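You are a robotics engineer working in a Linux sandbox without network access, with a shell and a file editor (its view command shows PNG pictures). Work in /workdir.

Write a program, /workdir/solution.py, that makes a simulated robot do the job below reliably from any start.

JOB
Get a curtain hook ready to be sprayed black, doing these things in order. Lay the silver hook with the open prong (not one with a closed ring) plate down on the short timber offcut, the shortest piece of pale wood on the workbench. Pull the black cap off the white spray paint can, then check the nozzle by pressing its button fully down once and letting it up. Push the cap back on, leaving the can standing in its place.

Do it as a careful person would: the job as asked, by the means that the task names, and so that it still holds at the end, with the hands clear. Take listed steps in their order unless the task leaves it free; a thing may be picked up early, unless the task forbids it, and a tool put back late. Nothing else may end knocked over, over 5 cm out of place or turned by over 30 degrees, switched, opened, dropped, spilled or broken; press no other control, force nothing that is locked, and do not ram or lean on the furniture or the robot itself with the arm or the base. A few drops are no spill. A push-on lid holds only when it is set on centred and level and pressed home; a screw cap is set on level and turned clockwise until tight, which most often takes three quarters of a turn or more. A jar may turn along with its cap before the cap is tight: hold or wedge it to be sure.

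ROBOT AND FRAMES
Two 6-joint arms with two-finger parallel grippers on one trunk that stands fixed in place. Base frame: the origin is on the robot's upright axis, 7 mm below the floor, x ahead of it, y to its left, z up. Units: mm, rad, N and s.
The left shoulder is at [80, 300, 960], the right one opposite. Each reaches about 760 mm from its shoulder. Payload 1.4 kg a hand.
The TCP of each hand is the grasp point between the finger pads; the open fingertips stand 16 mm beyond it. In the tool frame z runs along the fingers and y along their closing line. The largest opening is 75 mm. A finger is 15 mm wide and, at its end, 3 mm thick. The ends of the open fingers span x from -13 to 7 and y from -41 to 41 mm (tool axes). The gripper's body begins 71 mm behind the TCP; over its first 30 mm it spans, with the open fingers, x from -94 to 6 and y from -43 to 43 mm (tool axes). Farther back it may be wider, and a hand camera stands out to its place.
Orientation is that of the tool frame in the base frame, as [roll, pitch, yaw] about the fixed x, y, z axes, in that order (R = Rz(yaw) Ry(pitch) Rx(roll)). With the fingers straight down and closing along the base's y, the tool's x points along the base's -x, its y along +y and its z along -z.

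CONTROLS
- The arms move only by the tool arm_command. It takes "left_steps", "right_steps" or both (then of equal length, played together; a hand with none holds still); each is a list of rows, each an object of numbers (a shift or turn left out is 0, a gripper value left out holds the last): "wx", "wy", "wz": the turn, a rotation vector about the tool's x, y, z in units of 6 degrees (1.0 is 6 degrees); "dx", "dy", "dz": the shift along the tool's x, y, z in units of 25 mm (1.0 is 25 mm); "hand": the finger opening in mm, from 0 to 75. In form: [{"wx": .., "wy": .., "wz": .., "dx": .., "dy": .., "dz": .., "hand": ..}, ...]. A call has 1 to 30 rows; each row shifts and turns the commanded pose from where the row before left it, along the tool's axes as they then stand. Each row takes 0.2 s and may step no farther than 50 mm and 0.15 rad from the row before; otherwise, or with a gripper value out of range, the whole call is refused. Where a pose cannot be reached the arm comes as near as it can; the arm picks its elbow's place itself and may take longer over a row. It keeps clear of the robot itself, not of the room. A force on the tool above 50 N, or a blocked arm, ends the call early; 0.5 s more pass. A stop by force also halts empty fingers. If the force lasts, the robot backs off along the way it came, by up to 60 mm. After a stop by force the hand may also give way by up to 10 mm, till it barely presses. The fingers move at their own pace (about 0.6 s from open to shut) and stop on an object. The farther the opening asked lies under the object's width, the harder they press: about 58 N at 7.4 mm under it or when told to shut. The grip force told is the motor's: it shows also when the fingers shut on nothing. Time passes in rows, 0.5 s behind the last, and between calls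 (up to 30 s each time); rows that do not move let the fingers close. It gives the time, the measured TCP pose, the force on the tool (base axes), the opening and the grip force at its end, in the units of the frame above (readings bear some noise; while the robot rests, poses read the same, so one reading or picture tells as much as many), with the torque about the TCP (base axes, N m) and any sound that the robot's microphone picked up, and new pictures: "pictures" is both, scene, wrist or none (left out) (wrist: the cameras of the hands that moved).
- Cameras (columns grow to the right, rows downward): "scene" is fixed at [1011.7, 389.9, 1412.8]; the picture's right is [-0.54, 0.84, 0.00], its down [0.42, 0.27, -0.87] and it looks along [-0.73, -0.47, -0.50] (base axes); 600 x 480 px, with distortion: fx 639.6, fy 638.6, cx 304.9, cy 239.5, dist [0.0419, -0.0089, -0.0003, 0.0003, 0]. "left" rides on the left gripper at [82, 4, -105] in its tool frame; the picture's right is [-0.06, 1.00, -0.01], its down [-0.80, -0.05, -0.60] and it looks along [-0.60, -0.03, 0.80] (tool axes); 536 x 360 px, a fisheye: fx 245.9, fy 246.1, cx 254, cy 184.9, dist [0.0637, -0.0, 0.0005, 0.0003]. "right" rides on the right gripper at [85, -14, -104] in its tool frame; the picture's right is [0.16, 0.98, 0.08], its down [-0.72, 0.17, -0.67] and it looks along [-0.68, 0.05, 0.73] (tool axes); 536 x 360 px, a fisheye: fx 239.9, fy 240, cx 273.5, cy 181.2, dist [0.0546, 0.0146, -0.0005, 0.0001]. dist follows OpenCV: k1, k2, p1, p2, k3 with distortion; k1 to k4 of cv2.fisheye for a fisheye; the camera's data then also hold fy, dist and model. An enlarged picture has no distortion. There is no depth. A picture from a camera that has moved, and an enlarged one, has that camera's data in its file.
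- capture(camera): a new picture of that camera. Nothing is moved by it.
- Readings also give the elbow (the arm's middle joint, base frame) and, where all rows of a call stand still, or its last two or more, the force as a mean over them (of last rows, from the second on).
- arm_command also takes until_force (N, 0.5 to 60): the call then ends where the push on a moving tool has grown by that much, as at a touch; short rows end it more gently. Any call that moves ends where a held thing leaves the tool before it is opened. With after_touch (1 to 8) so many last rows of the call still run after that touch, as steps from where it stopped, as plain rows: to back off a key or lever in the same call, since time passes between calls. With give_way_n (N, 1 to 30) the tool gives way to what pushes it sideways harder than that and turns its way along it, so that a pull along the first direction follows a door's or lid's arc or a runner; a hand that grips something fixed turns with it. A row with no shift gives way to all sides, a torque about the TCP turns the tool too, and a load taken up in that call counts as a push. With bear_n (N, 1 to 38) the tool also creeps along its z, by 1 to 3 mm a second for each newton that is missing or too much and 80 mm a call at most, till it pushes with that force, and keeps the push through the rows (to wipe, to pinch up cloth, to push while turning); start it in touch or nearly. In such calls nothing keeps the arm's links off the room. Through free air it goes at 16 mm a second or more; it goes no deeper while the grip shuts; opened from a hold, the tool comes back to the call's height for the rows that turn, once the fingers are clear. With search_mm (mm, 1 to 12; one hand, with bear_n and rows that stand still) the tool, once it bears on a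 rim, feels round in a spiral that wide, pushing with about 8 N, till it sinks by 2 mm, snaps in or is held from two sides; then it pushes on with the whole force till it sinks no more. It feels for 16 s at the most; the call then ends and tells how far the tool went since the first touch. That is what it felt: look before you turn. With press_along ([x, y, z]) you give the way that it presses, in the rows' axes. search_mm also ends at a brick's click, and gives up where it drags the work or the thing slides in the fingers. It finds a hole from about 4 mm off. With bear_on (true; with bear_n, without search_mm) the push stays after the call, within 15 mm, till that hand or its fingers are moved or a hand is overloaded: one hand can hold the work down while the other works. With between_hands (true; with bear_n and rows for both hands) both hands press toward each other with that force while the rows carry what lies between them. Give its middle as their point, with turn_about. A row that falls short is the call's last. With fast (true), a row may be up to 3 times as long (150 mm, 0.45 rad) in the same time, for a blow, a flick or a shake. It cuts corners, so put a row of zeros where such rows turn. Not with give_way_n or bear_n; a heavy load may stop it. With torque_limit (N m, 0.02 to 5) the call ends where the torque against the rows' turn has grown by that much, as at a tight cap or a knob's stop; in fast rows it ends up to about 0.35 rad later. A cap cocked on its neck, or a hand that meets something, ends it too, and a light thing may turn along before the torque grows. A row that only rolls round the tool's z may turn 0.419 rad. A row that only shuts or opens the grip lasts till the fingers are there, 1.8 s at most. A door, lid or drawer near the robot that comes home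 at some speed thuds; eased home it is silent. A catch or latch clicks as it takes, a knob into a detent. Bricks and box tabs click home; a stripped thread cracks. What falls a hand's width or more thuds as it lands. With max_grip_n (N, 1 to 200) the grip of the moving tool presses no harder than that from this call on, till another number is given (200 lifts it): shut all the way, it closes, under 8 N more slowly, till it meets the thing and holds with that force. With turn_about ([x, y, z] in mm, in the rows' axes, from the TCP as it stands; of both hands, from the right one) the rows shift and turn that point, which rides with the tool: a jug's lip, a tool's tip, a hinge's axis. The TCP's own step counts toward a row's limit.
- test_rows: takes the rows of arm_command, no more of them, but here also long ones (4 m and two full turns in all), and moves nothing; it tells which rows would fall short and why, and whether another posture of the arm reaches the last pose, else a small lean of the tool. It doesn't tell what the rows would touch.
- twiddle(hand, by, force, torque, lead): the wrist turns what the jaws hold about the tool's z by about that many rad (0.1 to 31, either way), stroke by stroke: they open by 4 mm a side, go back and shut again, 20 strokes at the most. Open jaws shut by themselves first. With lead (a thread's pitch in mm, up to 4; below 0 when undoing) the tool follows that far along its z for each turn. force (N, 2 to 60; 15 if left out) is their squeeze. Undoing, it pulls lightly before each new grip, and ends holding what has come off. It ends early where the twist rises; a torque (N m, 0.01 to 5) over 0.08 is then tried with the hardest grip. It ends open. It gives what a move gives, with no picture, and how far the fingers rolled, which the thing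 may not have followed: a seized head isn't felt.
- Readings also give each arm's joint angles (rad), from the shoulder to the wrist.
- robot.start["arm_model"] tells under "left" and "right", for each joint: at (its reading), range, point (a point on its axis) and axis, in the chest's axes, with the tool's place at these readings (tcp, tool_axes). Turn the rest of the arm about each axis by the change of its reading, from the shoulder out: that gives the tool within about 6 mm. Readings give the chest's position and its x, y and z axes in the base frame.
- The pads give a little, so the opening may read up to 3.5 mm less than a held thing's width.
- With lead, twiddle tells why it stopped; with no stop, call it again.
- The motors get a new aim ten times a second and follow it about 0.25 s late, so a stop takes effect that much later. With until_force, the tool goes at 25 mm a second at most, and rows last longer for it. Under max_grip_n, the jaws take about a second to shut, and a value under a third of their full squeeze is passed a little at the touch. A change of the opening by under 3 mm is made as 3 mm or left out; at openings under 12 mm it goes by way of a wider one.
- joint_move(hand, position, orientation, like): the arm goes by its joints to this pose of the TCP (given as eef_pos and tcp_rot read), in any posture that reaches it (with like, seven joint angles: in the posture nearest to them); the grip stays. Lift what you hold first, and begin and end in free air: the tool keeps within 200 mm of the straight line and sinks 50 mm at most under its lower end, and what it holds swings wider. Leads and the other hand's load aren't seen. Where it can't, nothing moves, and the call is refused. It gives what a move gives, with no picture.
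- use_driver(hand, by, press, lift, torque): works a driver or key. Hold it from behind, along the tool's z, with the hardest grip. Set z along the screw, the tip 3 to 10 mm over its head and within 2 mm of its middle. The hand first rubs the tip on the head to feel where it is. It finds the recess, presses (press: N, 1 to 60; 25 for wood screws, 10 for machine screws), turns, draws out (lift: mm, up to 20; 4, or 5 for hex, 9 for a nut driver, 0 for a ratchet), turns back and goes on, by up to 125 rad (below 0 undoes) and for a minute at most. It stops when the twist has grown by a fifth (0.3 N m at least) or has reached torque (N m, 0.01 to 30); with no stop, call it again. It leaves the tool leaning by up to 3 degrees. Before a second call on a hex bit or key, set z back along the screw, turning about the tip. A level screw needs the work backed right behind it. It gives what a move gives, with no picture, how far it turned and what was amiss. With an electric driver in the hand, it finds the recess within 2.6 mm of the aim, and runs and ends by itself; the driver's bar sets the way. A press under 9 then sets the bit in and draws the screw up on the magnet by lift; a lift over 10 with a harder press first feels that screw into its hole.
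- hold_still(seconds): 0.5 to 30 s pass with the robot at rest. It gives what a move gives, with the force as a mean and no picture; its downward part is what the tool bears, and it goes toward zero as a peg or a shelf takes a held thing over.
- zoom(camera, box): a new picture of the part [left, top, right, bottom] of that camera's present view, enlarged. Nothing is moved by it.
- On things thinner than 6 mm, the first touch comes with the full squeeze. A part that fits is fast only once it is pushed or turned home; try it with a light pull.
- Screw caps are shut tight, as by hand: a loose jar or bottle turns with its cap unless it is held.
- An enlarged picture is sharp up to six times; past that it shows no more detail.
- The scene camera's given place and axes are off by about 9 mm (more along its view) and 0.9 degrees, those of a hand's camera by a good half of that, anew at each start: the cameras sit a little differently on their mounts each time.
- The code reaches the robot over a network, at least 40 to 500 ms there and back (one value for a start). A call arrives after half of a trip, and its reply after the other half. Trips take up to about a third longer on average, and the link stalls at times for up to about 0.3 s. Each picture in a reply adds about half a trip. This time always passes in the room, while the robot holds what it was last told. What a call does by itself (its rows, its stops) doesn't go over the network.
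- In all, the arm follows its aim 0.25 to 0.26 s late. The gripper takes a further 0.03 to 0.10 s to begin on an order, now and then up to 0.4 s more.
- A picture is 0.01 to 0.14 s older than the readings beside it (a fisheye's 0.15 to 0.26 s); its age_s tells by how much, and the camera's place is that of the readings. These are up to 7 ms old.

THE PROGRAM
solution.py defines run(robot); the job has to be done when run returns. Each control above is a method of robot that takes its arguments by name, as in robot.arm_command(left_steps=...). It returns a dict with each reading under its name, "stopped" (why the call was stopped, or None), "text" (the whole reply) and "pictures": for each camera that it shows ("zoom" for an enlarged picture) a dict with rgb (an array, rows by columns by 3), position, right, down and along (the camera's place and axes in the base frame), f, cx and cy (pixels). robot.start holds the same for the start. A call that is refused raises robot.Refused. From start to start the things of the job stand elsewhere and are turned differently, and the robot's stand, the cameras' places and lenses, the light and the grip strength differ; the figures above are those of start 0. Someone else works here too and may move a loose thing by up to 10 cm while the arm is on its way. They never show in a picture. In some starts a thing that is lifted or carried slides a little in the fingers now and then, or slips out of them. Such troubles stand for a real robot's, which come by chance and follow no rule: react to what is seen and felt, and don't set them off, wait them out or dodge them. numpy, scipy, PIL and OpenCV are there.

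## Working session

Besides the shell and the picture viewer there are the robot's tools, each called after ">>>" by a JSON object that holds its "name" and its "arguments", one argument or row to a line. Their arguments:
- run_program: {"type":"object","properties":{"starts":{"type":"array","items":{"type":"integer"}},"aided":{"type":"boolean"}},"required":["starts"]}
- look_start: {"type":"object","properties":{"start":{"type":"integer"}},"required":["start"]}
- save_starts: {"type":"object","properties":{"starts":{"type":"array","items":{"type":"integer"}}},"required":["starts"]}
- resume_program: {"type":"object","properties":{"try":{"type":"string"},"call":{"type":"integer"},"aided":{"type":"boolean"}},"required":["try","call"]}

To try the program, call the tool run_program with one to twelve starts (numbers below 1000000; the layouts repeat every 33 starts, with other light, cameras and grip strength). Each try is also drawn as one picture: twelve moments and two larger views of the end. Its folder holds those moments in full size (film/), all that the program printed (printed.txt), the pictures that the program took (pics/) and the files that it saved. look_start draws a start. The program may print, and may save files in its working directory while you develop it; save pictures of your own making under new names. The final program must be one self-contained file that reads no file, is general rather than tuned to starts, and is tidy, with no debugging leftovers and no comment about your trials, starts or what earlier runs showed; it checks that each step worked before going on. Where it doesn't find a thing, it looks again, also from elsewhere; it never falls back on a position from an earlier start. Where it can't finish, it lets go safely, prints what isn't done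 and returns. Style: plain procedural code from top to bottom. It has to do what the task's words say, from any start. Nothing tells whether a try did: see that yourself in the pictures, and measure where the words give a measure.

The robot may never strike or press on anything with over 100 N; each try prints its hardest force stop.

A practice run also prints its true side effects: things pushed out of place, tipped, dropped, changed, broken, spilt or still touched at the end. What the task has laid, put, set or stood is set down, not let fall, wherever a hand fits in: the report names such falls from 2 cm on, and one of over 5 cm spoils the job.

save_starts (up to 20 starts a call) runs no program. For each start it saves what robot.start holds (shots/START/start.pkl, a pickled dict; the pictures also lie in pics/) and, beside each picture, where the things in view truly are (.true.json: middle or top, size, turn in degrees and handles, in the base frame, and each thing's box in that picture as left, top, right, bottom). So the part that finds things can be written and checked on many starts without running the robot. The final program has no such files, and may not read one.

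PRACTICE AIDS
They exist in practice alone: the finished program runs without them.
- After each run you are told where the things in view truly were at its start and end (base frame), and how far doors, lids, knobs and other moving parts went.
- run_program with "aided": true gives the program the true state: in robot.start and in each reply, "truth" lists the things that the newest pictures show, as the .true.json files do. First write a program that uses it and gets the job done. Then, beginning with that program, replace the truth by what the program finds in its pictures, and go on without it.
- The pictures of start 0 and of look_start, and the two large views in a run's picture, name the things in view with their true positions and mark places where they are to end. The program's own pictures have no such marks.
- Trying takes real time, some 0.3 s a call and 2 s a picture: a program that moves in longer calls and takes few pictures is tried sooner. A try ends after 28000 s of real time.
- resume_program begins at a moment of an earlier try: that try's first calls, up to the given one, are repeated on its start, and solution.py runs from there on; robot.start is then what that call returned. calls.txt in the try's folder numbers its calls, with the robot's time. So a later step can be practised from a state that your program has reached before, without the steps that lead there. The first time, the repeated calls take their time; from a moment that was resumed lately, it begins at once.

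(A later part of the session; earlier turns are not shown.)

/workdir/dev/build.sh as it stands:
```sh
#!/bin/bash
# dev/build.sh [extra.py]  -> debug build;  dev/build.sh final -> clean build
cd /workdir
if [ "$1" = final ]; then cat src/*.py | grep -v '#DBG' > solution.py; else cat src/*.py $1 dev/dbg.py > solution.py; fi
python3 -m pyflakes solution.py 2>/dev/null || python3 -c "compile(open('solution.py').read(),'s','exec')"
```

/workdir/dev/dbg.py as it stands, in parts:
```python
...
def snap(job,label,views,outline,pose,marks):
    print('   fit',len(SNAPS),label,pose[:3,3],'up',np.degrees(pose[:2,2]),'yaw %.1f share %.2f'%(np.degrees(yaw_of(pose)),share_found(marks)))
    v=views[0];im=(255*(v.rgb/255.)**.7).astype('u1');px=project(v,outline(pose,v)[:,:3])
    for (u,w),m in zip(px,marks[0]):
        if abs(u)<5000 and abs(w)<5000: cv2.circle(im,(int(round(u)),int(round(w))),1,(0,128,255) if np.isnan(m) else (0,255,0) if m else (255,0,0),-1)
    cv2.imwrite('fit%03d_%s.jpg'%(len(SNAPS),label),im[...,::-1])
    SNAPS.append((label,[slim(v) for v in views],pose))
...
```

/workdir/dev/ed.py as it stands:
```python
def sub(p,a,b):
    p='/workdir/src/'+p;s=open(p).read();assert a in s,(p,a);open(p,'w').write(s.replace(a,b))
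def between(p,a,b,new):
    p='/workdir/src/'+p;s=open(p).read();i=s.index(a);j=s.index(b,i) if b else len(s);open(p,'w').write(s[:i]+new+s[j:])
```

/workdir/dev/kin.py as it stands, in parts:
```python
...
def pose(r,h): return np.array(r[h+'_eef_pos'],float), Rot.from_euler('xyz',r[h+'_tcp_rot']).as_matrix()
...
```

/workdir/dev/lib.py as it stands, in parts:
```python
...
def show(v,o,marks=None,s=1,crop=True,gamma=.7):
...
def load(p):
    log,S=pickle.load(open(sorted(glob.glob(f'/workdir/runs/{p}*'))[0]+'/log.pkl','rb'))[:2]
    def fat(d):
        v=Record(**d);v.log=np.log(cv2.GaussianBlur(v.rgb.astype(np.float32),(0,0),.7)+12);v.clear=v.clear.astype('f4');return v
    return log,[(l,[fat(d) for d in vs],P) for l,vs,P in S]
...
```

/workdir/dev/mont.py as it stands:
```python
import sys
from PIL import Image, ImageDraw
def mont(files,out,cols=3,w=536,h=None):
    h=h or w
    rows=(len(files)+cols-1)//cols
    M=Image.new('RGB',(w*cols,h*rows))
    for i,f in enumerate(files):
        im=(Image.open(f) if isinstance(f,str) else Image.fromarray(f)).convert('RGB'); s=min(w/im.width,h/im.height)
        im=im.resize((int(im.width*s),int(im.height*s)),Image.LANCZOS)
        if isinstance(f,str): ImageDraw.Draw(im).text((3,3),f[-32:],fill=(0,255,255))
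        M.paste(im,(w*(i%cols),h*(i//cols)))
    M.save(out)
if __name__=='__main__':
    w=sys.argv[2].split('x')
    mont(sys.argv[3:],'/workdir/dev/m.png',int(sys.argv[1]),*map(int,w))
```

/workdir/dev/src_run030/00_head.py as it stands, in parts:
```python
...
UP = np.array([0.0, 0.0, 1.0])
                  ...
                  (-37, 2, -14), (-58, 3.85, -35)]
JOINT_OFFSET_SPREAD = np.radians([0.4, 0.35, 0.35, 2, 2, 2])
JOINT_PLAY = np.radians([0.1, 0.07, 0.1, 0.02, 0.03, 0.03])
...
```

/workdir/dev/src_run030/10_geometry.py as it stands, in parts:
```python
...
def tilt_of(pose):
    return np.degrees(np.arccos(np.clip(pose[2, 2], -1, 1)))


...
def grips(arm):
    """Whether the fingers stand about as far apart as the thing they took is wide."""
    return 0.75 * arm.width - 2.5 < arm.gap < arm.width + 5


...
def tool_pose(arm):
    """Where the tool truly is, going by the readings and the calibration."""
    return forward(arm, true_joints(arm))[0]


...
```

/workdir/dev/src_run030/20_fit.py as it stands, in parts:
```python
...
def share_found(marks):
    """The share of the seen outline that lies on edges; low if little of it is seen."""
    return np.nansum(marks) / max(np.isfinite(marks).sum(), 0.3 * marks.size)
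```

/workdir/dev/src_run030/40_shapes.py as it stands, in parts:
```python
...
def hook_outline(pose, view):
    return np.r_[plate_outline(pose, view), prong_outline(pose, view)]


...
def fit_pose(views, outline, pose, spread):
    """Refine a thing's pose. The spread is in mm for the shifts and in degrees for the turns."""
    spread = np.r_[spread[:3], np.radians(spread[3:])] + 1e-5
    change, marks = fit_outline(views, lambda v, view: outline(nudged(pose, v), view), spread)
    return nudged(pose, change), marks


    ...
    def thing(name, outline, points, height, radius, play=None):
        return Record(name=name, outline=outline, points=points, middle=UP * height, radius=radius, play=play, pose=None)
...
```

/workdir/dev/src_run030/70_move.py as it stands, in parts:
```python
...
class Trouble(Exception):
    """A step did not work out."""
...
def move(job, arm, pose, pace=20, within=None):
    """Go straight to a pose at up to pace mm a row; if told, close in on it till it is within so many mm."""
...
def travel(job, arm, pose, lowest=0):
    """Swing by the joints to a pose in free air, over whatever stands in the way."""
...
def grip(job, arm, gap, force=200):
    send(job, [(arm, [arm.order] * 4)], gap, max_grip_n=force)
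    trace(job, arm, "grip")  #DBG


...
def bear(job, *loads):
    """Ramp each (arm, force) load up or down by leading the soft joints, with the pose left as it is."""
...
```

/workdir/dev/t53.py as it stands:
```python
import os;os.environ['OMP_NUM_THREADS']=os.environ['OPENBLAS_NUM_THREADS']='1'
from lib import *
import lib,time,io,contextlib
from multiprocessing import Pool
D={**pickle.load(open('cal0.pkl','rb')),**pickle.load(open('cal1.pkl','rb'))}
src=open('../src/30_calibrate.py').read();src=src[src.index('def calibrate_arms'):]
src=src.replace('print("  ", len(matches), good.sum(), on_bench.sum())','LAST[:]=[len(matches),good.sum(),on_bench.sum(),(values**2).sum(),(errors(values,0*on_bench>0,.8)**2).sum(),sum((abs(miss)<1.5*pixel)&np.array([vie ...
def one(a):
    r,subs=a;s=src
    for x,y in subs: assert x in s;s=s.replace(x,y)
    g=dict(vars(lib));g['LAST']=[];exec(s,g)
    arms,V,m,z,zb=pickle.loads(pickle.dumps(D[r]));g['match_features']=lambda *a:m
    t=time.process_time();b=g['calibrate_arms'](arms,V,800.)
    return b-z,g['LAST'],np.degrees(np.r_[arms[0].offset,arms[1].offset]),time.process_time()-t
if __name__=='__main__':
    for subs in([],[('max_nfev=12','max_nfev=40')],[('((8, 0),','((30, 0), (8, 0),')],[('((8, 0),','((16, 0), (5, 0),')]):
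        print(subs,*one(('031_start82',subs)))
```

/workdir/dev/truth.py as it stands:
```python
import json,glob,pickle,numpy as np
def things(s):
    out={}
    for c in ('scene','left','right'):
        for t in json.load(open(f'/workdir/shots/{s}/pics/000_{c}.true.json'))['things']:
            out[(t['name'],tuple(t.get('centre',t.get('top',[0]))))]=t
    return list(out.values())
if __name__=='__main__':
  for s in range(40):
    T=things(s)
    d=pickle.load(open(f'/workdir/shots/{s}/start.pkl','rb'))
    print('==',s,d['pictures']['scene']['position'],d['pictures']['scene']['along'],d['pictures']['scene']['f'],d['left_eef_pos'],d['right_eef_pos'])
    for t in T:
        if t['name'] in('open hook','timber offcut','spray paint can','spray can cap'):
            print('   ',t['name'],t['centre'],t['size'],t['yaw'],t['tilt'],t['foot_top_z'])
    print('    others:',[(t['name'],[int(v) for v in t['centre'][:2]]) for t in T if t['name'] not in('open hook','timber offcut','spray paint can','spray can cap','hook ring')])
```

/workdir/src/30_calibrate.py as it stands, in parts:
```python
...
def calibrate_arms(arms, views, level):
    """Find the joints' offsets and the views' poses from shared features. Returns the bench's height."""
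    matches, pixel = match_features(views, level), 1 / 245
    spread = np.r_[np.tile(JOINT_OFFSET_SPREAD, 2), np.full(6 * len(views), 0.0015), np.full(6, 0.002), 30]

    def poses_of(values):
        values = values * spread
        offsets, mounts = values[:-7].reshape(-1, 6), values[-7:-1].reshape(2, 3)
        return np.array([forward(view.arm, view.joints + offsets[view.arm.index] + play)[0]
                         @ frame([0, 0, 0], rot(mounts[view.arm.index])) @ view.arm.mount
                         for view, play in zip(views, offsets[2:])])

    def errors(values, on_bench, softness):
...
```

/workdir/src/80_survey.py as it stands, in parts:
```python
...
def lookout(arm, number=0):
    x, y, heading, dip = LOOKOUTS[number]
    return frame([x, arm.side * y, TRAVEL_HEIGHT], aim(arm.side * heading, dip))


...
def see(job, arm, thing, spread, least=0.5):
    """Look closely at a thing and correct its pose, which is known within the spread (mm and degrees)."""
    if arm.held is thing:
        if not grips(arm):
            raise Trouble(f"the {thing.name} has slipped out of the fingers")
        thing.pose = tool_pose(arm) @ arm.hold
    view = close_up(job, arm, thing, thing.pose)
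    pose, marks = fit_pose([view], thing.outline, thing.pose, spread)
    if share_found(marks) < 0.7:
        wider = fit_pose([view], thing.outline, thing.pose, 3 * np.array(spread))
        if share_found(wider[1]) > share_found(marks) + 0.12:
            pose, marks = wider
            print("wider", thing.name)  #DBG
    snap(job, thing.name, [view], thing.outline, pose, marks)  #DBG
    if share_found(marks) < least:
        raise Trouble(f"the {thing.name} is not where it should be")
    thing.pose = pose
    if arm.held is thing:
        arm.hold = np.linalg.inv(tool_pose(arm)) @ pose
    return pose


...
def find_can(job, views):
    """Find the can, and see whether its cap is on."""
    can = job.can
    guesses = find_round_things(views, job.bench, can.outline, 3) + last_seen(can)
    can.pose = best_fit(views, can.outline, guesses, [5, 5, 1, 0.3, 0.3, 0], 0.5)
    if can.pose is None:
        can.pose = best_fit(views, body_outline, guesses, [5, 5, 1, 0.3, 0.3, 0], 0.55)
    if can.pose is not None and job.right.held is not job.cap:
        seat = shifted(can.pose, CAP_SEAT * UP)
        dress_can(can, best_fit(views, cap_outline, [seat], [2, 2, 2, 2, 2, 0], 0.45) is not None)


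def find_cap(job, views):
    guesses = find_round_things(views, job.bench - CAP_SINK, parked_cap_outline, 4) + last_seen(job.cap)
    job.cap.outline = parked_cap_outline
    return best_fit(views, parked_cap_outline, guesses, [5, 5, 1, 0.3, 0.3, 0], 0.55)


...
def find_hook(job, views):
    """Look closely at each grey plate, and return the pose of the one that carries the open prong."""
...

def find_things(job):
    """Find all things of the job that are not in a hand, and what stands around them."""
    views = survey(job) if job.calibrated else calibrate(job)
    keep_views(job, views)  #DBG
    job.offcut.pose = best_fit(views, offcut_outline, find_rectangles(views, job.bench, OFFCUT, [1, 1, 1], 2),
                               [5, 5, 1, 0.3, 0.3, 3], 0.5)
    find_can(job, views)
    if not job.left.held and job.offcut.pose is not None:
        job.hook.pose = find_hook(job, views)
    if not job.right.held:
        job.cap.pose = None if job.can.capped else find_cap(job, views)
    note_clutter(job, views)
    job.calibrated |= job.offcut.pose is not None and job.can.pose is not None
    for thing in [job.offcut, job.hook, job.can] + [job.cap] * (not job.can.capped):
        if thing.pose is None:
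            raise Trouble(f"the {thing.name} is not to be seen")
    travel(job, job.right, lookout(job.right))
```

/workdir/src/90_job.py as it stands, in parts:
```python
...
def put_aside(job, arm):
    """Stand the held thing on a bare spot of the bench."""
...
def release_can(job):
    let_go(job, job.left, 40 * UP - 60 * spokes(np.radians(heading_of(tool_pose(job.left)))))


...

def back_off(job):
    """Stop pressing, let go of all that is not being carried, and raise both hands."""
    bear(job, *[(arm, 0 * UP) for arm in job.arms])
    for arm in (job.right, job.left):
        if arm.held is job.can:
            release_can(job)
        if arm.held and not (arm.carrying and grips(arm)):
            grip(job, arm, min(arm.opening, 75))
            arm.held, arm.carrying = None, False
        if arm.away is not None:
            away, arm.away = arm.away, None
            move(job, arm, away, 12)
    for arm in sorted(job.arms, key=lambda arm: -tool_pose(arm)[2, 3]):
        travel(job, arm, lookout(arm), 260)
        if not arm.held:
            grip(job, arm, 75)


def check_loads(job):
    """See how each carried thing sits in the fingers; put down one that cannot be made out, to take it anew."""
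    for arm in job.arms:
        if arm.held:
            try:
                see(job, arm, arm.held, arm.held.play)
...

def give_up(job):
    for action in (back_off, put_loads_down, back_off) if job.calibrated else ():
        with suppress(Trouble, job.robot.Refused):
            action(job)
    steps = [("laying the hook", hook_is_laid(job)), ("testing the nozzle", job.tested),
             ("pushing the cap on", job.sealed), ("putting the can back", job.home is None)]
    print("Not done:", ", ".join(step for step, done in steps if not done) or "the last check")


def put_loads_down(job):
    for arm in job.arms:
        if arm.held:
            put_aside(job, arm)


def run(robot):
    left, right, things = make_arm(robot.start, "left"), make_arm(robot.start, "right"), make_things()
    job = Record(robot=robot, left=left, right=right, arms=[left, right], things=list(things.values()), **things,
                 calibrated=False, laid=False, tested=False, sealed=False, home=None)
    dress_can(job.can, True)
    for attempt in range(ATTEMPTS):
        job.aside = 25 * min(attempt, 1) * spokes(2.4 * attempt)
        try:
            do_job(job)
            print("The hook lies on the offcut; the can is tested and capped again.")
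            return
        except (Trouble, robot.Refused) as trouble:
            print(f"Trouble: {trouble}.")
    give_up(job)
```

```bash
cd /workdir/dev && cat > t55.py <<'E'
from t53 import *
if __name__=='__main__':
  print([(k[9:],round(v.joints[1],2)) for k in sorted(D) for v in D[k][1][:2] if v.joints[1]>.45])
  K=[k for k in sorted(D) if int(k[9:]) in (16,82,54,46,51,66,100,43)]
  for sp,vs in eval(sys.argv[1]):
    print(sp,vs)
    with Pool(2) as p: R=p.map(one,[(r,[('JOINT_OFFSET_SPREAD','np.radians(%s)'%sp),('np.full(6 * len(views), 0.0015)',vs)]) for r in K])
    for r,x in zip(K,R): print(' ',r[9:],'%.0f'%x[0],[int(k) for k in x[1]][2:],np.round(x[2],1))
E
time python3 t55.py "[([1.2,.35,.35,3,2.5,3],'np.repeat([0.0015 + 0.006 * view.joints[1] ** 2 for view in views], 6)'),([1.2,.2,.2,3,2.5,3],'np.repeat([0.0015 + 0.006 * view.joints[1] ** 2 for view in views], 6)')]"
```

```text
[('16', np.float64(0.84)), ('82', np.float64(0.85))]
[1.2, 0.35, 0.35, 3, 2.5, 3] np.repeat([0.0015 + 0.006 * view.joints[1] ** 2 for view in views], 6)
  16 -1 [885, 72, 5035, 275] [ 2.4  0.1 -0.2 -1.1 -0.6 -2.5 -2.3  0.3  0.2  6.8  0.1  0.5]
  43 -5 [541, 21, 4302, 93] [ 0.2  0.5  0.4  0.  -0.3 -4.   0.3  0.4  0.   0.5  0.6  0.7]
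  46 2 [592, 20, 5347, 170] [-2.2  0.3  0.1  2.8 -0.7  1.5  1.5 -0.4 -0.2 -1.6 -1.7 -0.1]
  51 3 [1748, 34, 4222, 315] [ 1.2 -0.3 -0.3 -0.7  0.1  6.8 -1.9 -0.4  0.2  2.3 -1.9  0.5]
  54 -7 [379, 33, 5411, 327] [ 1.5  0.2 -0.1 -3.5  0.5 -0.1 -1.4  0.6 -0.3  0.5  0.2 -4.6]
  100 -6 [446, 18, 4780, 258] [ 0.6  0.1  0.  -2.8  0.1  1.7 -0.5  0.4 -0.2 -1.3 -0.1 -1.5]
  66 -5 [214, 19, 4093, 156] [ 0.3  0.3  0.1 -1.7 -1.6  0.6 -0.6  0.2 -0.1  0.5  0.3 -4.2]
  82 -4 [381, 61, 4276, 143] [ 2.5  0.3 -0.2 -1.2 -0.6 -2.1 -2.3  0.6  0.3  6.7  0.3  0.6]
[1.2, 0.2, 0.2, 3, 2.5, 3] np.repeat([0.0015 + 0.006 * view.joints[1] ** 2 for view in views], 6)
  16 1 [890, 76, 5057, 274] [ 2.6 -0.  -0.1 -1.  -0.7 -2.5 -2.3  0.1  0.1  7.1  0.1  0.5]
  43 -4 [548, 24, 4308, 93] [ 0.3  0.4  0.2  0.2 -0.3 -4.   0.3  0.2  0.   0.6  0.6  0.7]
  46 2 [594, 24, 5351, 169] [-2.2  0.3  0.1  2.8 -0.7  1.5  1.5 -0.4 -0.2 -1.6 -1.7 -0.1]
  51 3 [1739, 36, 4228, 315] [ 1.1 -0.3 -0.2 -0.8  0.1  6.8 -1.8 -0.3  0.1  2.4 -1.9  0.5]
  54 -7 [375, 34, 5412, 327] [ 1.5  0.1 -0.  -3.5  0.5 -0.1 -1.4  0.4 -0.   0.5  0.2 -4.5]
  100 -5 [443, 19, 4779, 258] [ 0.6  0.1  0.  -2.7  0.1  1.7 -0.5  0.2 -0.  -1.3 -0.1 -1.5]
  66 -5 [218, 19, 4093, 156] [ 0.4  0.2  0.1 -1.6 -1.5  0.7 -0.6  0.1 -0.1  0.5  0.3 -4.1]
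  82 -2 [377, 66, 4292, 141] [ 2.6  0.1 -0.1 -1.1 -0.6 -2.1 -2.3  0.4  0.2  6.9  0.3  0.5]
real	1m20.987s
user	2m34.835s
sys	0m0.865s
```

```bash
cd /workdir/dev && python3 - <<'E'
from ed import *
sub('00_head.py','[0.4, 0.35, 0.35, 2, 2, 2]','[1.2, 0.25, 0.25, 3, 2.5, 3]')
sub('30_calibrate.py','''    spread = np.r_[np.tile(JOINT_OFFSET_SPREAD, 2), np.full(6 * len(views), 0.0015), np.full(6, 0.002), 30]
''','''    flex = [0.0015 + 0.006 * view.joints[1] ** 2 for view in views]  # a stretched arm bends more
    spread = np.r_[np.tile(JOINT_OFFSET_SPREAD, 2), np.repeat(flex, 6), np.full(6, 0.002), 30]
''')
E
cd /workdir; awk '/STEP pull_cap/{exit} {print}' runs/031_start100/trace.txt | grep -v "l move\|r move" | cut -c1-150 | sed -n '12,90p'
```

```text
   fit 2 prong161 [631.7 188.6 786.2] up [0.5 0. ] yaw -82.9 share 0.83
   travel clear 99 legs 1
#30 74.1 r travel [ 350.3 -400.8 1079.4] miss [-0.3  0.8  0.6] [ 0.  -0.4  0.1] F [1.1 0.  2.1] gap 74.9 0.1
   STEP pick_hook
   plan pick [633.6 173.7 814.2] heading 7 dip 62 clear 31 cost 9
#31 77.9 l grip [ 364.8  240.4 1078.5] miss [0. 0. 0.] [0. 0. 0.] F [-1.9  0.1 -1.6] gap 60.1 0.1
   travel clear 32 legs 1
#33 91.6 l travel [620.9 172.2 872.4] miss [-1.3 -0.2 -1.7] [0.3 0.1 0.3] F [-8.5  2.6 -1.1] gap 60.1 0.1
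   fit 3 hook [635.4 193.6 793.6] up [-0.   0.1] yaw -82.4 share 0.90
   fit 4 hook [634.9 196.2 795.3] up [-0.2  0. ] yaw -82.0 share 0.87
   fit 5 hook [635.6 195.9 794.9] up [-0.2  0.1] yaw -82.1 share 0.90
   fit 6 hook [635.  195.3 795. ] up [-0.3  0.1] yaw -82.2 share 0.83
   fit 7 hook [636.  195.4 795.9] up [-0.4  0. ] yaw -82.1 share 0.81
#45 105.5 l grip [635.4 181.  823.3] miss [0. 0. 0.] [0. 0. 0.] F [-5.6  0.9  2.5] gap 32.4 50.4
   TRUE 46 open hook [609.0, 193.0, 863.0] -83.0 3
   TRUE 47 open hook [609.0, 191.0, 854.0] -82.0 15
wider hook
   fit 8 hook [629.3 195.9 854.2] up [-1.3  5.7] yaw -80.7 share 0.38
Trouble: the hook is not where it should be.
   TRUE 53 open hook [611.0, 190.0, 862.0] -83.0 16
   travel clear 99 legs 1
#54 119.8 r travel [ 349.5 -401.1 1080.3] miss [ 0.5  1.1 -0.3] [ 0.1 -0.1  0.2] F [ 3.  -0.9  2.4] gap 74.9 0.1
#55 121.2 r grip [ 349.5 -401.1 1080.3] miss [0. 0. 0.] [0. 0. 0.] F [ 3.  -0.8  2.4] gap 74.9 0.1
   travel clear 61 legs 2
   TRUE 56 open hook [561.0, 275.0, 1073.0] -87.0 23
   TRUE 57 open hook [368.0, 410.0, 1071.0] -83.0 15
   TRUE 58 open hook [333.0, 417.0, 1068.0] -83.0 17
#58 140.0 l travel [ 349.2  400.  1082.9] miss [ 0.8 -0.  -2.9] [-0.2  0.3 -0.2] F [ 1.2 -0.3  0.1] gap 33.1 50.0
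wider hook
   fit 9 hook [ 343.2  408.1 1046.8] up [-5.5 13. ] yaw -81.3 share 0.46
   plan park [461.2 385.7 814.4] heading 14 dip 63 clear 45 cost 2
   travel clear 99 legs 1
   TRUE 60 open hook [417.0, 396.0, 943.0] -76.0 15
#61 152.5 l travel [432.4 378.2 956.7] miss [-0.4  0.1 -2.3] [-0.1 -0.2  0.3] F [-0.6 -0.1  1.4] gap 33.1 49.8
   TRUE 62 open hook [440.0, 401.0, 837.0] -76.0 16
wider hook
   fit 10 hook [451.2 391.2 813.6] up [-5.3 12.8] yaw -73.8 share 0.53
   TRUE 64 open hook [453.0, 404.0, 824.0] -76.0 3
   TRUE 65 open hook [456.0, 405.0, 818.0] -76.0 1
#67 165.5 l grip [471.4 385.1 829. ] miss [0. 0. 0.] [0. 0. 0.] F [-2.5 -0.2  0.9] gap 60.1 0.1
   travel clear 99 legs 1
#71 181.4 l travel [ 350.9  401.2 1082.6] miss [-0.9 -1.2 -2.6] [-0.9  0.5 -0.3] F [ 1.9 -0.6 -1.4] gap 60.1 0.0
   fit 11 survey bench 787.1
   rect [180.  75.]
   best_fit offcut_outline [99, 17]
   round [53. 17. 17.]
   best_fit capped_can_outline [68, 18, 17, 68]
   best_fit cap_outline [86]
   rect [19. 15. 14. 14. 13. 11. 10. 10.]
   rect [19. 18. 18. 17.]
   best_fit plate_outline [96]
   fit 12 prong168 [466.1 400.9 787.2] up [ 0.7 -0. ] yaw -76.2 share 0.88
   fit 13 prong81 [466.1 400.9 787.3] up [ 0.7 -0. ] yaw 103.8 share 0.72
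   travel clear 99 legs 1
#91 226.0 r travel [ 351.  -400.8 1079.1] miss [-1.   0.8  0.9] [ 0.1 -0.1  0.1] F [-0.5  1.1 -0.5] gap 74.9 0.0
   STEP pick_hook
   plan pick [469.3 388.  821.2] heading -76 dip 70 clear 53 cost 0
#92 229.8 l grip [ 321.4  386.8 1082.5] miss [0. 0. 0.] [0. 0. 0.] F [-2.5 -1.9 -2.9] gap 36.0 0.1
   travel clear 33 legs 1
#94 242.5 l travel [470.4 398.9 883.5] miss [-3.6 -0.9 -4.1] [-0.5  0.8  0.2] F [-4.9 -1.2 -1.4] gap 36.0 0.0
   fit 14 hook [466.9 398.1 788.2] up [0.5 0.3] yaw -76.1 share 0.92
   fit 15 hook [467.9 397.8 788.4] up [0.5 0.2] yaw -76.2 share 0.94
   fit 16 hook [468.  398.8 789.9] up [0.4 0.1] yaw -76.1 share 0.90
   fit 17 hook [468.1 398.7 790.4] up [ 0.4 -0.1] yaw -76.2 share 0.87
   fit 18 hook [468.1 399.4 790.8] up [0.4 0. ] yaw -76.3 share 0.84
#106 256.1 l grip [471.1 385.7 823.6] miss [0. 0. 0.] [0. 0. 0.] F [-2.5 -0.4  1.4] gap 4.3 50.0
   TRUE 107 open hook [458.0, 398.0, 817.0] -76.0 0
STOP hest position: [0.1, -0.1, 960.0] | chest axes: [[1.0, 0.0, 0.0], [0.0, 1.0, 0.0], [0.0, 0.0, 1.0]] | stopped in row 8 (left hand): the held thin
Trouble: an arm stopped: stopped in row 8 (left hand): the held thing left the tool; the commanded pose is now the measured one.
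#110 262.8 l grip [469.6 392.7 861.9] miss [0. 0. 0.] [0. 0. 0.] F [ 0.5 -0.2  0.1] gap 36.0 0.0
   travel clear 99 legs 1
#112 266.6 r travel [ 347.2 -399.6 1078.5] miss [ 2.8 -0.4  1.5] [-0.1 -0.7  0.2] F [-3.1  1.2 -2.2] gap 74.9 0.0
#113 268.1 r grip [ 347.2 -399.6 1078.5] miss [0. 0. 0.] [0. 0. 0.] F [-2.6  1.  -2.6] gap 74.9 0.2
   travel clear 30 legs 2
#116 280.7 l travel [ 351.2  400.5 1082.7] miss [-1.2 -0.5 -2.7] [-0.2  0.5  0.4] F [3.  0.5 1.8] gap 36.0 0.1
#117 282.4 l grip [ 350.8  400.7 1083.5] miss [0. 0. 0.] [0. 0. 0.] F [2.1 0.2 0.7] gap 74.9 0.1
   fit 19 survey bench 787.1
   rect [183.  63.]
   best_fit offcut_outline [97, 17]
```

```bash
cd /workdir/dev && cat > t57.py <<'E'
from lib import *
log,S=load('031_start100');ims=[]
v8=S[8][1][0]
for i in(8,9,10):
    v=S[i][1][0];P0=v.pose@np.linalg.inv(v.arm.mount)@v8.arm.hold;sp=np.array([2,2,2,3,3,3.])
    for ks in((1,3,3,3,1),(1,5,2,1),(1,4,4,1)):
        P=P0;o=[]
        for k in ks:
            Q,m=fit_pose([v],hook_outline,P,k*sp);o.append('%.2f %.0f %.0f'%(share_found(m),np.linalg.norm(Q[:3,3]-P0[:3,3]),tilt_of(Q)))
            if k>1:P=Q
        print(i,ks,o)
    ims.append(show(v,hook_outline(P0,v),crop=False));ims.append(show(v,hook_outline(Q,v),m,crop=False))
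mont(ims[::2]+ims[1::2],'m.png',3,450)
E
python3 t57.py
```

```text
8 (1, 3, 3, 3, 1) ['0.25 2 2', '0.38 11 6', '0.37 12 5', '0.36 12 7', '0.42 12 7']
8 (1, 5, 2, 1) ['0.25 2 2', '0.81 15 15', '0.79 15 15', '0.80 15 16']
8 (1, 4, 4, 1) ['0.25 2 2', '0.29 6 18', '0.39 12 30', '0.30 13 29']
9 (1, 3, 3, 3, 1) ['0.25 5 6', '0.46 11 14', '0.75 15 17', '0.75 15 17', '0.76 15 17']
9 (1, 5, 2, 1) ['0.25 5 6', '0.74 15 17', '0.74 15 17', '0.75 15 17']
9 (1, 4, 4, 1) ['0.25 5 6', '0.75 15 17', '0.76 15 17', '0.75 15 17']
10 (1, 3, 3, 3, 1) ['0.14 4 2', '0.53 14 14', '0.89 15 16', '0.89 15 16', '0.89 15 16']
10 (1, 5, 2, 1) ['0.14 4 2', '0.89 15 16', '0.89 15 16', '0.89 15 16']
10 (1, 4, 4, 1) ['0.14 4 2', '0.90 15 16', '0.89 15 16', '0.89 15 16']
```

View /workdir/dev/m.png

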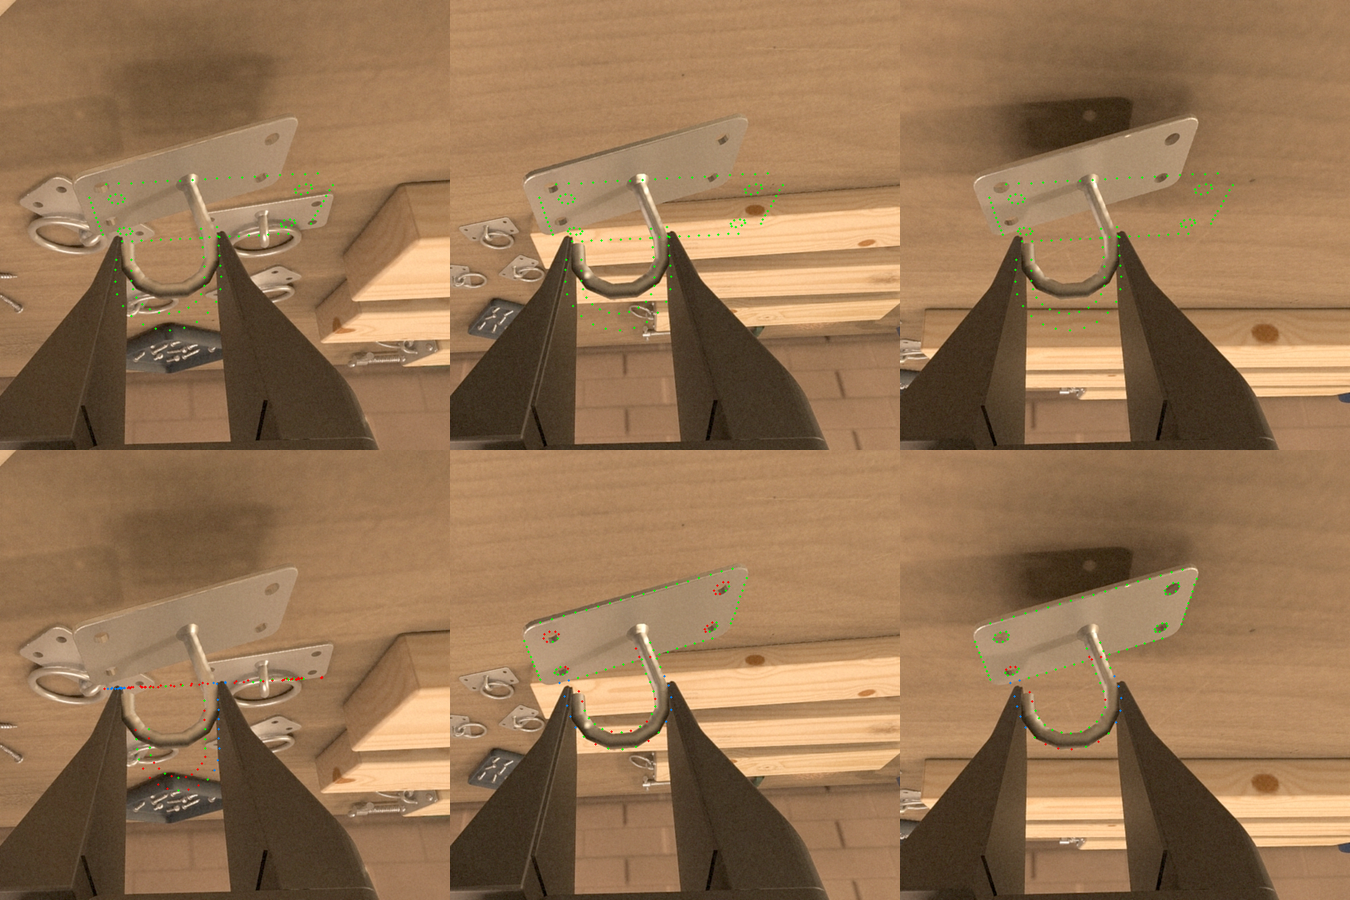

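```bash
cd /workdir/dev && python3 - <<'E'
from ed import *
between('80_survey.py','    if share_found(marks) < 0.7:','    snap(job, thing.name,','''    for scale in (3, 5, 4, 6) if arm.held is thing else (3,):
        if share_found(marks) < 0.7:
            wider = fit_pose([view], thing.outline, thing.pose, scale * np.array(spread))
            if share_found(wider[1]) > share_found(marks) + 0.12:
                pose, marks = wider
                print("wider", thing.name, scale)  #DBG
''')
sub('80_survey.py','''    if can.pose is not None and job.right.held is not job.cap:''','''    if can.pose is not None:''')
sub('80_survey.py','''    """Find all things of the job that are not in a hand, and what stands around them."""''','''    """Find all things of the job, and what stands around them."""''')
sub('80_survey.py','''    if not job.left.held and job.offcut.pose is not None:
        job.hook.pose = find_hook(job, views)
    if not job.right.held:
        job.cap.pose = None if job.can.capped else find_cap(job, views)
''','''    job.hook.pose = None if job.offcut.pose is None else find_hook(job, views)
    job.cap.pose = None if job.can.capped else find_cap(job, views)
''')
between('90_job.py','def back_off(job):','    find_things(job)\n','''def back_off(job):
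    """Stop pressing, put down what is being carried, let go of the rest and raise both hands."""
    bear(job, *[(arm, 0 * UP) for arm in job.arms])
    for arm in (job.right, job.left):
        if arm.held is job.can:
            release_can(job)
        if arm.held and not (arm.carrying and grips(arm)):
            grip(job, arm, min(arm.opening, 75))
            arm.held, arm.carrying = None, False
        if arm.away is not None:
            away, arm.away = arm.away, None
            move(job, arm, away, 12)
        if arm.held:
            put_aside(job, arm)
    for arm in sorted(job.arms, key=lambda arm: -tool_pose(arm)[2, 3]):
        travel(job, arm, lookout(arm), 260)
        grip(job, arm, 75)


def do_job(job):
    if job.calibrated:
        back_off(job)
''')
between('90_job.py','def give_up(job):','    steps = [("laying','''def give_up(job):
    for _ in range(3 if job.calibrated else 0):
        with suppress(Trouble, job.robot.Refused):
            back_off(job)
            break
''')
between('90_job.py','def put_loads_down(job):','def run(robot):','')
E
sed -n '/^def next_step/,$p' ../src/90_job.py; cat x_drop.py
```

```text
def next_step(job):
    if not hook_is_laid(job):
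        return place_hook if job.left.held else pick_hook
    if not job.tested:
        return pull_cap if job.can.capped else park_cap if job.right.held else press_button
    if not (job.sealed and job.can.capped):
        return push_cap_on if job.right.held or job.can.capped else pick_cap
    return None if job.home is None else put_can_back


def back_off(job):
    """Stop pressing, put down what is being carried, let go of the rest and raise both hands."""
    bear(job, *[(arm, 0 * UP) for arm in job.arms])
    for arm in (job.right, job.left):
        if arm.held is job.can:
            release_can(job)
        if arm.held and not (arm.carrying and grips(arm)):
            grip(job, arm, min(arm.opening, 75))
            arm.held, arm.carrying = None, False
        if arm.away is not None:
            away, arm.away = arm.away, None
            move(job, arm, away, 12)
        if arm.held:
            put_aside(job, arm)
    for arm in sorted(job.arms, key=lambda arm: -tool_pose(arm)[2, 3]):
        travel(job, arm, lookout(arm), 260)
        grip(job, arm, 75)


def do_job(job):
    if job.calibrated:
        back_off(job)
    find_things(job)
    while next_step(job):
        print("   STEP", next_step(job).__name__)  #DBG
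        next_step(job)(job)
    travel(job, job.left, overlook(job.left, job.hook.pose[:3, 3], 10))
    travel(job, job.right, lookout(job.right, 3))
    see(job, job.left, job.offcut, [4, 4, 2, 0.5, 0.5, 2])
    see(job, job.left, job.hook, [4, 4, 2, 1, 1, 3], 0.4)
    see(job, job.right, job.can, [4, 4, 2, 0.5, 0.5, 0])
    if not hook_is_laid(job):
        raise Trouble("the hook does not lie on the offcut")


def give_up(job):
    for _ in range(3 if job.calibrated else 0):
        with suppress(Trouble, job.robot.Refused):
            back_off(job)
            break
    steps = [("laying the hook", hook_is_laid(job)), ("testing the nozzle", job.tested),
             ("pushing the cap on", job.sealed), ("putting the can back", job.home is None)]
    print("Not done:", ", ".join(step for step, done in steps if not done) or "the last check")


def run(robot):
    left, right, things = make_arm(robot.start, "left"), make_arm(robot.start, "right"), make_things()
    job = Record(robot=robot, left=left, right=right, arms=[left, right], things=list(things.values()), **things,
                 calibrated=False, laid=False, tested=False, sealed=False, home=None)
    dress_can(job.can, True)
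    for attempt in range(ATTEMPTS):
        job.aside = 25 * min(attempt, 1) * spokes(2.4 * attempt)
        try:
            do_job(job)
            print("The hook lies on the offcut; the can is tested and capped again.")
            return
        except (Trouble, robot.Refused) as trouble:
            print(f"Trouble: {trouble}.")
    give_up(job)


# practice only: let a carried thing go on the way, to exercise the recovery
_send=send;_left={'hook':1,'cap':2}
def send(job,plans,gap=None,**k):
    arm,orders=plans[0];rng=np.random.default_rng(len(job.robot.log)+int(1000*abs(job.left.joints[0])))
    if arm.carrying and arm.held and _left.get(arm.held.name) and len(orders)>9 and rng.random()<(.5 if arm.held is job.hook else .2):
        n=rng.integers(5,len(orders)-2);_left[arm.held.name]-=1
        print('DROP',arm.held.name,'from %.0f'%((forward(arm,orders[n]+arm.offset)[0]@arm.hold)[2,3]-job.bench))
        rows=rows_through(arm,orders[:n+2]);rows[n-2]['hand']=75.
        job.robot.arm_command(**{arm.name+'_steps':rows});arm.order=orders[n+1]
        _send(job,[(arm,[arm.order]*6)],0)
        raise Trouble('dropped')
    return _send(job,plans,gap,**k)
ATTEMPTS=5
```

```bash
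cd /workdir && cat > dev/x_fault.py <<'E'


# practice only: raise the program's own Trouble at a few places, to exercise back_off
_see=see;_todo={('place_hook','offcut'):1,('pull_cap','can'):1,('set_cap_on','can'):4,('carry_can','can'):1}
def see(job,arm,thing,*a):
    import sys
    k=(sys._getframe(1).f_code.co_name,thing.name)
    if k in _todo:
        _todo[k]-=1
        if _todo[k]==0: raise Trouble('fault %s'%k[0])
    return _see(job,arm,thing,*a)
E
dev/build.sh dev/x_fault.py
```

```text
(no output)
```

>>> {"name": "run_program", "arguments": {
  "starts": [82,106,90],
  "aided": true
}}

```text
start 82: the program ran to its end; ended at 1137 s after 455 calls; force stops 0; side effects: spray can/cap is still touched; picture: runs/032_start82/film.png
truly, at the start (base frame, mm): open hook middle [514.0, 138.0, 814.0], turned -119.0 degrees; timber offcut middle [461.0, -32.0, 810.0], turned -172.0 degrees; spray paint can middle [426.0, -225.0, 880.0], turned -123.0 degrees; spray can cap middle [426.0, -225.0, 974.0], turned -123.0 degrees; glue bottle middle [532.0, -448.0, 878.0], turned 170.0 degrees; pilot bit middle [664.0, -268.0, 848.0], turned -75.0 degrees; bit block middle [664.0, -268.0, 808.0], turned -75.0 degrees; long driver bit middle [674.0, -307.0, 838.0], turned -75.0 degrees; drill battery middle [686.0, -126.0, 821.0], turned -87.0 degrees; drill battery middle [730.0, -437.0, 821.0], turned -70.0 degrees; blue cordless drill middle [696.0, -126.0, 958.0], turned -87.0 degrees; wood screw middle [595.0, -31.0, 794.0], turned 6.0 degrees; blue drill lamp switch middle [727.0, -118.0, 872.0], slid to 0.0 (shut 0.0, open 13.0); blue drill direction switch middle [711.0, -130.0, 988.0], slid to 5.0 (shut -5.0, open 5.0);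 ring hook middle [657.0, 155.0, 801.0], turned -41.0 degrees; hook ring middle [671.0, 171.0, 797.0], turned to -7.0 degrees (shut -7.0, open 187.0)
truly, at the end (base frame, mm): open hook middle [458.0, -32.0, 852.0], turned 8.0 degrees; timber offcut middle [461.0, -32.0, 810.0], turned -172.0 degrees; spray paint can middle [428.0, -226.0, 880.0], turned -123.0 degrees; spray button middle [428.0, -226.0, 980.0], slid to -0.0 (shut 0.0, open 4.0); spray can cap middle [423.0, 79.0, 888.0], turned -153.0 degrees; wood screw middle [595.0, -31.0, 794.0], turned 6.0 degrees; ring hook middle [651.0, 55.0, 801.0], turned -67.0 degrees; ring hook middle [657.0, 155.0, 801.0], turned -41.0 degrees; hook ring middle [672.0, 64.0, 797.0], turned to -7.0 degrees (shut -7.0, open 187.0); hook ring middle [671.0, 171.0, 797.0], turned to -7.0 degrees (shut -7.0, open 187.0); wood screw middle [715.0, 36.0, 794.0], turned -164.0 degrees; wood screw middle [719.0, -31.0, 794.0], turned -81.0 degrees; drill battery middle [686.0, -126.0, 821.0], turned -87.0 degrees; blue cordless drill middle [696.0, -126.0, 958.0], turned -87.0 degrees; ring hook middle [764.0, 56.0, 801.0], turned -78.0 degrees; blue drill lamp switch middle [727.0, -118.0, 872.0], slid to 0.0 (shut 0.0, open 13.0)
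truly, parts that move: blue drill lamp switch slides from 0 (shut) to 13 (open) mm: 0 at the start, 0 to 0 on the way, 0 at the end; blue drill direction switch slides from -5 (shut) to 5 (open) mm: 5 at the start, 5 to 5 on the way, 5 at the end; hook ring turns from -7 (shut) to 187 (open) degrees: -7 at the start, -7 to -7 on the way, -7 at the end; blue drill trigger slides from 0 (shut) to 9 (open) mm: -0 at the start, -0 to -0 on the way, -0 at the end; blue drill speed switch slides from 0 (shut) to 13 (open) mm: 0 at the start, 0 to 0 on the way, 0 at the end; blue drill clutch collar turns from 0 (shut) to 300 (open) degrees: 120 at the start, 120 to 120 on the way, 120 at the end; hook ring turns from -7 (shut) to 187 (open) degrees: -7 at the start, -7 to -7 on the way, -7 at the end; hook ring turns from -7 (shut) to 187 (open) degrees: -7 at the start, -7 to -7 on the way, -7 at the end
 0.0, 1.0]]
Trouble: an arm stopped: out of reach.
STOP arm; short by 9.0 mm and 0.017 rad) | right joints allow a turn about the tool's z of: [2.443, -0.175] | chest position: [-0.0, -0.0, 960.0] | chest axes: [[1.0, 0.0, 0.0], [0.0, 1.0, 0.0], [0.0, 0.0, 1.0]]
Trouble: an arm stopped: out of reach.
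STOP arm; short by 8.0 mm and 0.017 rad) | right joints allow a turn about the tool's z of: [2.443, -0.349] | chest position: [-0.0, -0.0, 960.0] | chest axes: [[1.0, 0.0, 0.0], [0.0, 1.0, 0.0], [0.0, 0.0, 1.0]]
Trouble: an arm stopped: out of reach.
Not done: pushing the cap on
cpu 127 calls 453

start 106: the program ran to its end; ended at 1443 s after 617 calls; force stops 0; side effects: none; picture: runs/032_start106/film.png
truly, at the start (base frame, mm): open hook middle [489.0, 254.0, 829.0], turned 126.0 degrees; timber offcut middle [529.0, 53.0, 825.0], turned -156.0 degrees; spray paint can middle [650.0, -119.0, 896.0], turned -83.0 degrees; glue bottle middle [610.0, 386.0, 894.0], turned 167.0 degrees; ring hook middle [704.0, 260.0, 817.0], turned -22.0 degrees; long driver bit middle [706.0, -246.0, 854.0], turned -115.0 degrees; hook ring middle [712.0, 281.0, 812.0], turned to -7.0 degrees (shut -7.0, open 187.0); spray can cap middle [650.0, -119.0, 989.0], turned -83.0 degrees; pilot bit middle [723.0, -210.0, 864.0], turned -115.0 degrees; bit block middle [723.0, -210.0, 823.0], turned -115.0 degrees; ring hook middle [723.0, 152.0, 817.0], turned -136.0 degrees; hook ring middle [739.0, 136.0, 812.0], turned to -7.0 degrees (shut -7.0, open 187.0); wood screw middle [705.0, 55.0, 809.0], turned 10.0 degrees; drill battery middle [809.0, -274.0, 836.0], turned -37.0 degrees; ring hook middle [836.0, 270.0, 817.0], turned -86.0 degrees; two-by-four middle [697.0, 626.0, 825.0], turned -84.0 degrees
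truly, at the end (base frame, mm): open hook middle [528.0, 52.0, 867.0], turned -157.0 degrees; timber offcut middle [529.0, 53.0, 825.0], turned -156.0 degrees; spray paint can middle [647.0, -114.0, 896.0], turned -83.0 degrees; spray can cap middle [647.0, -114.0, 989.0], turned -7.0 degrees; glue bottle middle [610.0, 386.0, 894.0], turned 167.0 degrees; long driver bit middle [706.0, -246.0, 854.0], turned -115.0 degrees; pilot bit middle [723.0, -210.0, 864.0], turned -115.0 degrees; ring hook middle [704.0, 260.0, 817.0], turned -22.0 degrees
truly, parts that move: hook ring turns from -7 (shut) to 187 (open) degrees: -7 at the start, -7 to -7 on the way, -7 at the end; hook ring turns from -7 (shut) to 187 (open) degrees: -7 at the start, -7 to -7 on the way, -7 at the end; hook ring turns from -7 (shut) to 187 (open) degrees: -7 at the start, -7 to -7 on the way, -7 at the end; blue drill speed switch slides from 0 (shut) to 13 (open) mm: 0 at the start, 0 to 0 on the way, 0 at the end; hook ring turns from -7 (shut) to 187 (open) degrees: -7 at the start, -7 to -7 on the way, -7 at the end; blue drill lamp switch slides from 0 (shut) to 13 (open) mm: 0 at the start, 0 to 0 on the way, 0 at the end; blue drill direction switch slides from -5 (shut) to 5 (open) mm: 5 at the start, 5 to 5 on the way, 5 at the end; blue drill trigger slides from 0 (shut) to 9 (open) mm: -0 at the start, -0 to -0 on the way, -0 at the end
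chest axes: [[1.0, 0.0, 0.0], [0.0, 1.0, 0.0], [0.0, 0.0, 1.0]] | stopped in row 12 (left hand): the held thing left the tool; the commanded pose is now the measured one
Trouble: an arm stopped: stopped in row 12 (left hand): the held thing left the tool; the commanded pose is now the measured one.
weighed 6.5 [-104.6  -16.4   -0. ]
Trouble: fault carry_can.
popped at 12.0 pop most 18
Trouble: fault pull_cap.
pressed 3.9 at 24 of 34
Trouble: fault set_cap_on.
snapped at 21 of 32
weighed 7.25 [103.6  19.2  -0. ]
The hook lies on the offcut; the can is tested and capped again.
cpu 133 calls 618

start 90: the program ran to its end; ended at 886 s after 403 calls; force stops 0; side effects: none; picture: runs/032_start90/film.png
truly, at the start (base frame, mm): open hook middle [439.0, 318.0, 827.0], turned 172.0 degrees; timber offcut middle [558.0, 199.0, 823.0], turned 162.0 degrees; spray paint can middle [461.0, -46.0, 893.0], turned -91.0 degrees; glue bottle middle [496.0, 450.0, 891.0], turned 120.0 degrees; spray can cap middle [461.0, -46.0, 987.0], turned -91.0 degrees; ring hook middle [713.0, 284.0, 814.0], turned -124.0 degrees; hook ring middle [731.0, 272.0, 810.0], turned to -7.0 degrees (shut -7.0, open 187.0); pilot bit middle [702.0, -146.0, 861.0], turned -62.0 degrees; bit block middle [702.0, -146.0, 821.0], turned -62.0 degrees; long driver bit middle [721.0, -181.0, 851.0], turned -62.0 degrees; wood screw middle [680.0, 108.0, 807.0], turned -1.0 degrees; ring hook middle [726.0, 194.0, 814.0], turned -122.0 degrees; drill battery middle [757.0, -320.0, 834.0], turned -113.0 degrees; hook ring middle [745.0, 182.0, 810.0], turned to -7.0 degrees (shut -7.0, open 187.0); wood screw middle [757.0, 86.0, 807.0], turned 134.0 degrees; ring hook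 middle [831.0, 299.0, 814.0], turned -39.0 degrees
truly, at the end (base frame, mm): open hook middle [555.0, 200.0, 865.0], turned 162.0 degrees; timber offcut middle [558.0, 199.0, 823.0], turned 162.0 degrees; spray paint can middle [462.0, -46.0, 893.0], turned -91.0 degrees; spray button middle [462.0, -46.0, 993.0], slid to -0.0 (shut 0.0, open 4.0); spray can cap middle [462.0, -46.0, 987.0], turned 179.0 degrees; glue bottle middle [496.0, 450.0, 891.0], turned 120.0 degrees; ring hook middle [713.0, 284.0, 814.0], turned -124.0 degrees; pilot bit middle [702.0, -146.0, 861.0], turned -62.0 degrees; hook ring middle [731.0, 272.0, 810.0], turned to -7.0 degrees (shut -7.0, open 187.0)
truly, parts that move: hook ring turns from -7 (shut) to 187 (open) degrees: -7 at the start, -7 to -7 on the way, -7 at the end; hook ring turns from -7 (shut) to 187 (open) degrees: -7 at the start, -7 to -7 on the way, -7 at the end; blue drill speed switch slides from 0 (shut) to 13 (open) mm: 0 at the start, 0 to 0 on the way, 0 at the end; blue drill direction switch slides from -5 (shut) to 5 (open) mm: 5 at the start, 5 to 5 on the way, 5 at the end; hook ring turns from -7 (shut) to 187 (open) degrees: -7 at the start, -7 to -7 on the way, -7 at the end; blue drill trigger slides from 0 (shut) to 9 (open) mm: -0 at the start, -0 to -0 on the way, -0 at the end; blue drill lamp switch slides from 0 (shut) to 13 (open) mm: 0 at the start, 0 to 0 on the way, 0 at the end; hook ring turns from -7 (shut) to 187 (open) degrees: -7 at the start, -7 to -7 on the way, -7 at the end
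Trouble: fault place_hook.
popped at 9.0 pop most 22
Trouble: fault pull_cap.
pressed 3.3 at 24 of 38
Trouble: fault set_cap_on.
snapped at 24 of 38
The hook lies on the offcut; the can is tested and capped again.
cpu 101 calls 404
```

```bash
cd /workdir; grep -E "STEP|plan |Trouble|STOP|survey|travel clear" runs/032_start82/trace.txt | cut -c1-120 | tail -62; cd dev; python3 - <<'E'
from lib import *
log,S=load('032_start82')
for i,(n,k,r) in enumerate(log):
    if 'out of reach' in r.get('text',''):
        print(i,[l for l in r['text'].split('\n') if 'out of reach' in l],r['left_eef_pos'],r['right_eef_pos']);break
E
```

```text
   STEP place_hook
   plan place [432.3 -48.1 851.2] heading -85 dip 69 clear 79 cost 0
   travel clear 39 legs 3
Trouble: fault place_hook.
   plan park [435.8 185.2 814.3] heading -15 dip 73 clear 41 cost 5
   travel clear 38 legs 1
   travel clear 99 legs 1
   travel clear 99 legs 2
   fit 28 survey bench 788.2
   travel clear 70 legs 1
   STEP pick_hook
   plan pick [436.1 187.7 820.3] heading -97 dip 62 clear 50 cost 1
   travel clear 32 legs 1
   STEP place_hook
   plan place [464.3 -46.5 859.1] heading 4 dip 64 clear 68 cost 2
   travel clear 39 legs 3
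   STEP pull_cap
   plan hold [ 400.2 -234.3  907.2] heading -50 dip 5 clear 25 cost 2
   travel clear 99 legs 1
   travel clear 44 legs 3
   travel clear 30 legs 2
   plan pull [ 407.  -244.7  984.5] heading 40 dip 60 clear 13 cost 15
   travel clear 20 legs 3
Trouble: fault pull_cap.
   plan park [ 519.2 -320.6  817. ] heading -2 dip 59 clear 30 cost 10
   travel clear 17 legs 3
   travel clear 57 legs 2
   travel clear 23 legs 3
   fit 53 survey bench 788.2
   travel clear 99 legs 1
   STEP press_button
   travel clear 99 legs 1
   plan press [ 408.1 -240.9 1008.5] heading 10 dip 75 clear 240 cost 1
   travel clear 29 legs 1
   STEP pick_cap
   plan pick cap [ 525.8 -322.8  815.1] heading 30 dip 70 clear 30 cost 1
   travel clear 40 legs 2
   STEP push_cap_on
   travel clear 99 legs 1
   plan refit [ 404.3 -240.7  985.7] heading 10 dip 70 clear 216 cost 0
   travel clear 18 legs 3
Trouble: fault set_cap_on.
   plan park [420.1  79.8 817.5] heading 47 dip 70 clear 43 cost 8
   travel clear 15 legs 3
   travel clear 99 legs 1
   travel clear 75 legs 2
   fit 91 survey bench 788.2
   travel clear 84 legs 1
   STEP pick_cap
   plan pick cap [421.7  78.3 816.7] heading 70 dip 55 clear 9 cost 23
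   travel clear 9 legs 1
STOP r arm; short by 4.0 mm and 0.0 rad) | right joints allow a turn about the tool's z of: [2.443, -0.175] | chest posi
Trouble: an arm stopped: out of reach.
STOP arm; short by 9.0 mm and 0.017 rad) | right joints allow a turn about the tool's z of: [2.443, -0.175] | chest posi
Trouble: an arm stopped: out of reach.
   plan park [ 540.9 -320.1  817.3] heading -2 dip 55 clear 25 cost 17
   travel clear 0 legs 3
STOP arm; short by 8.0 mm and 0.017 rad) | right joints allow a turn about the tool's z of: [2.443, -0.349] | chest posi
Trouble: an arm stopped: out of reach.
   plan park [ 540.9 -320.1  817.3] heading -2 dip 55 clear 25 cost 17
   plan park [ 540.9 -320.1  817.3] heading -2 dip 55 clear 25 cost 17
   plan park [ 540.9 -320.1  817.3] heading -2 dip 55 clear 25 cost 17
444 ['right hand out of reach, approached as far as the arm can: row 11 (row 11: the arm would meet the other arm; short by 4.0 mm and 0.0 rad)'] [337.8, 122.0, 1078.4] [418.9, 98.2, 914.8]
```

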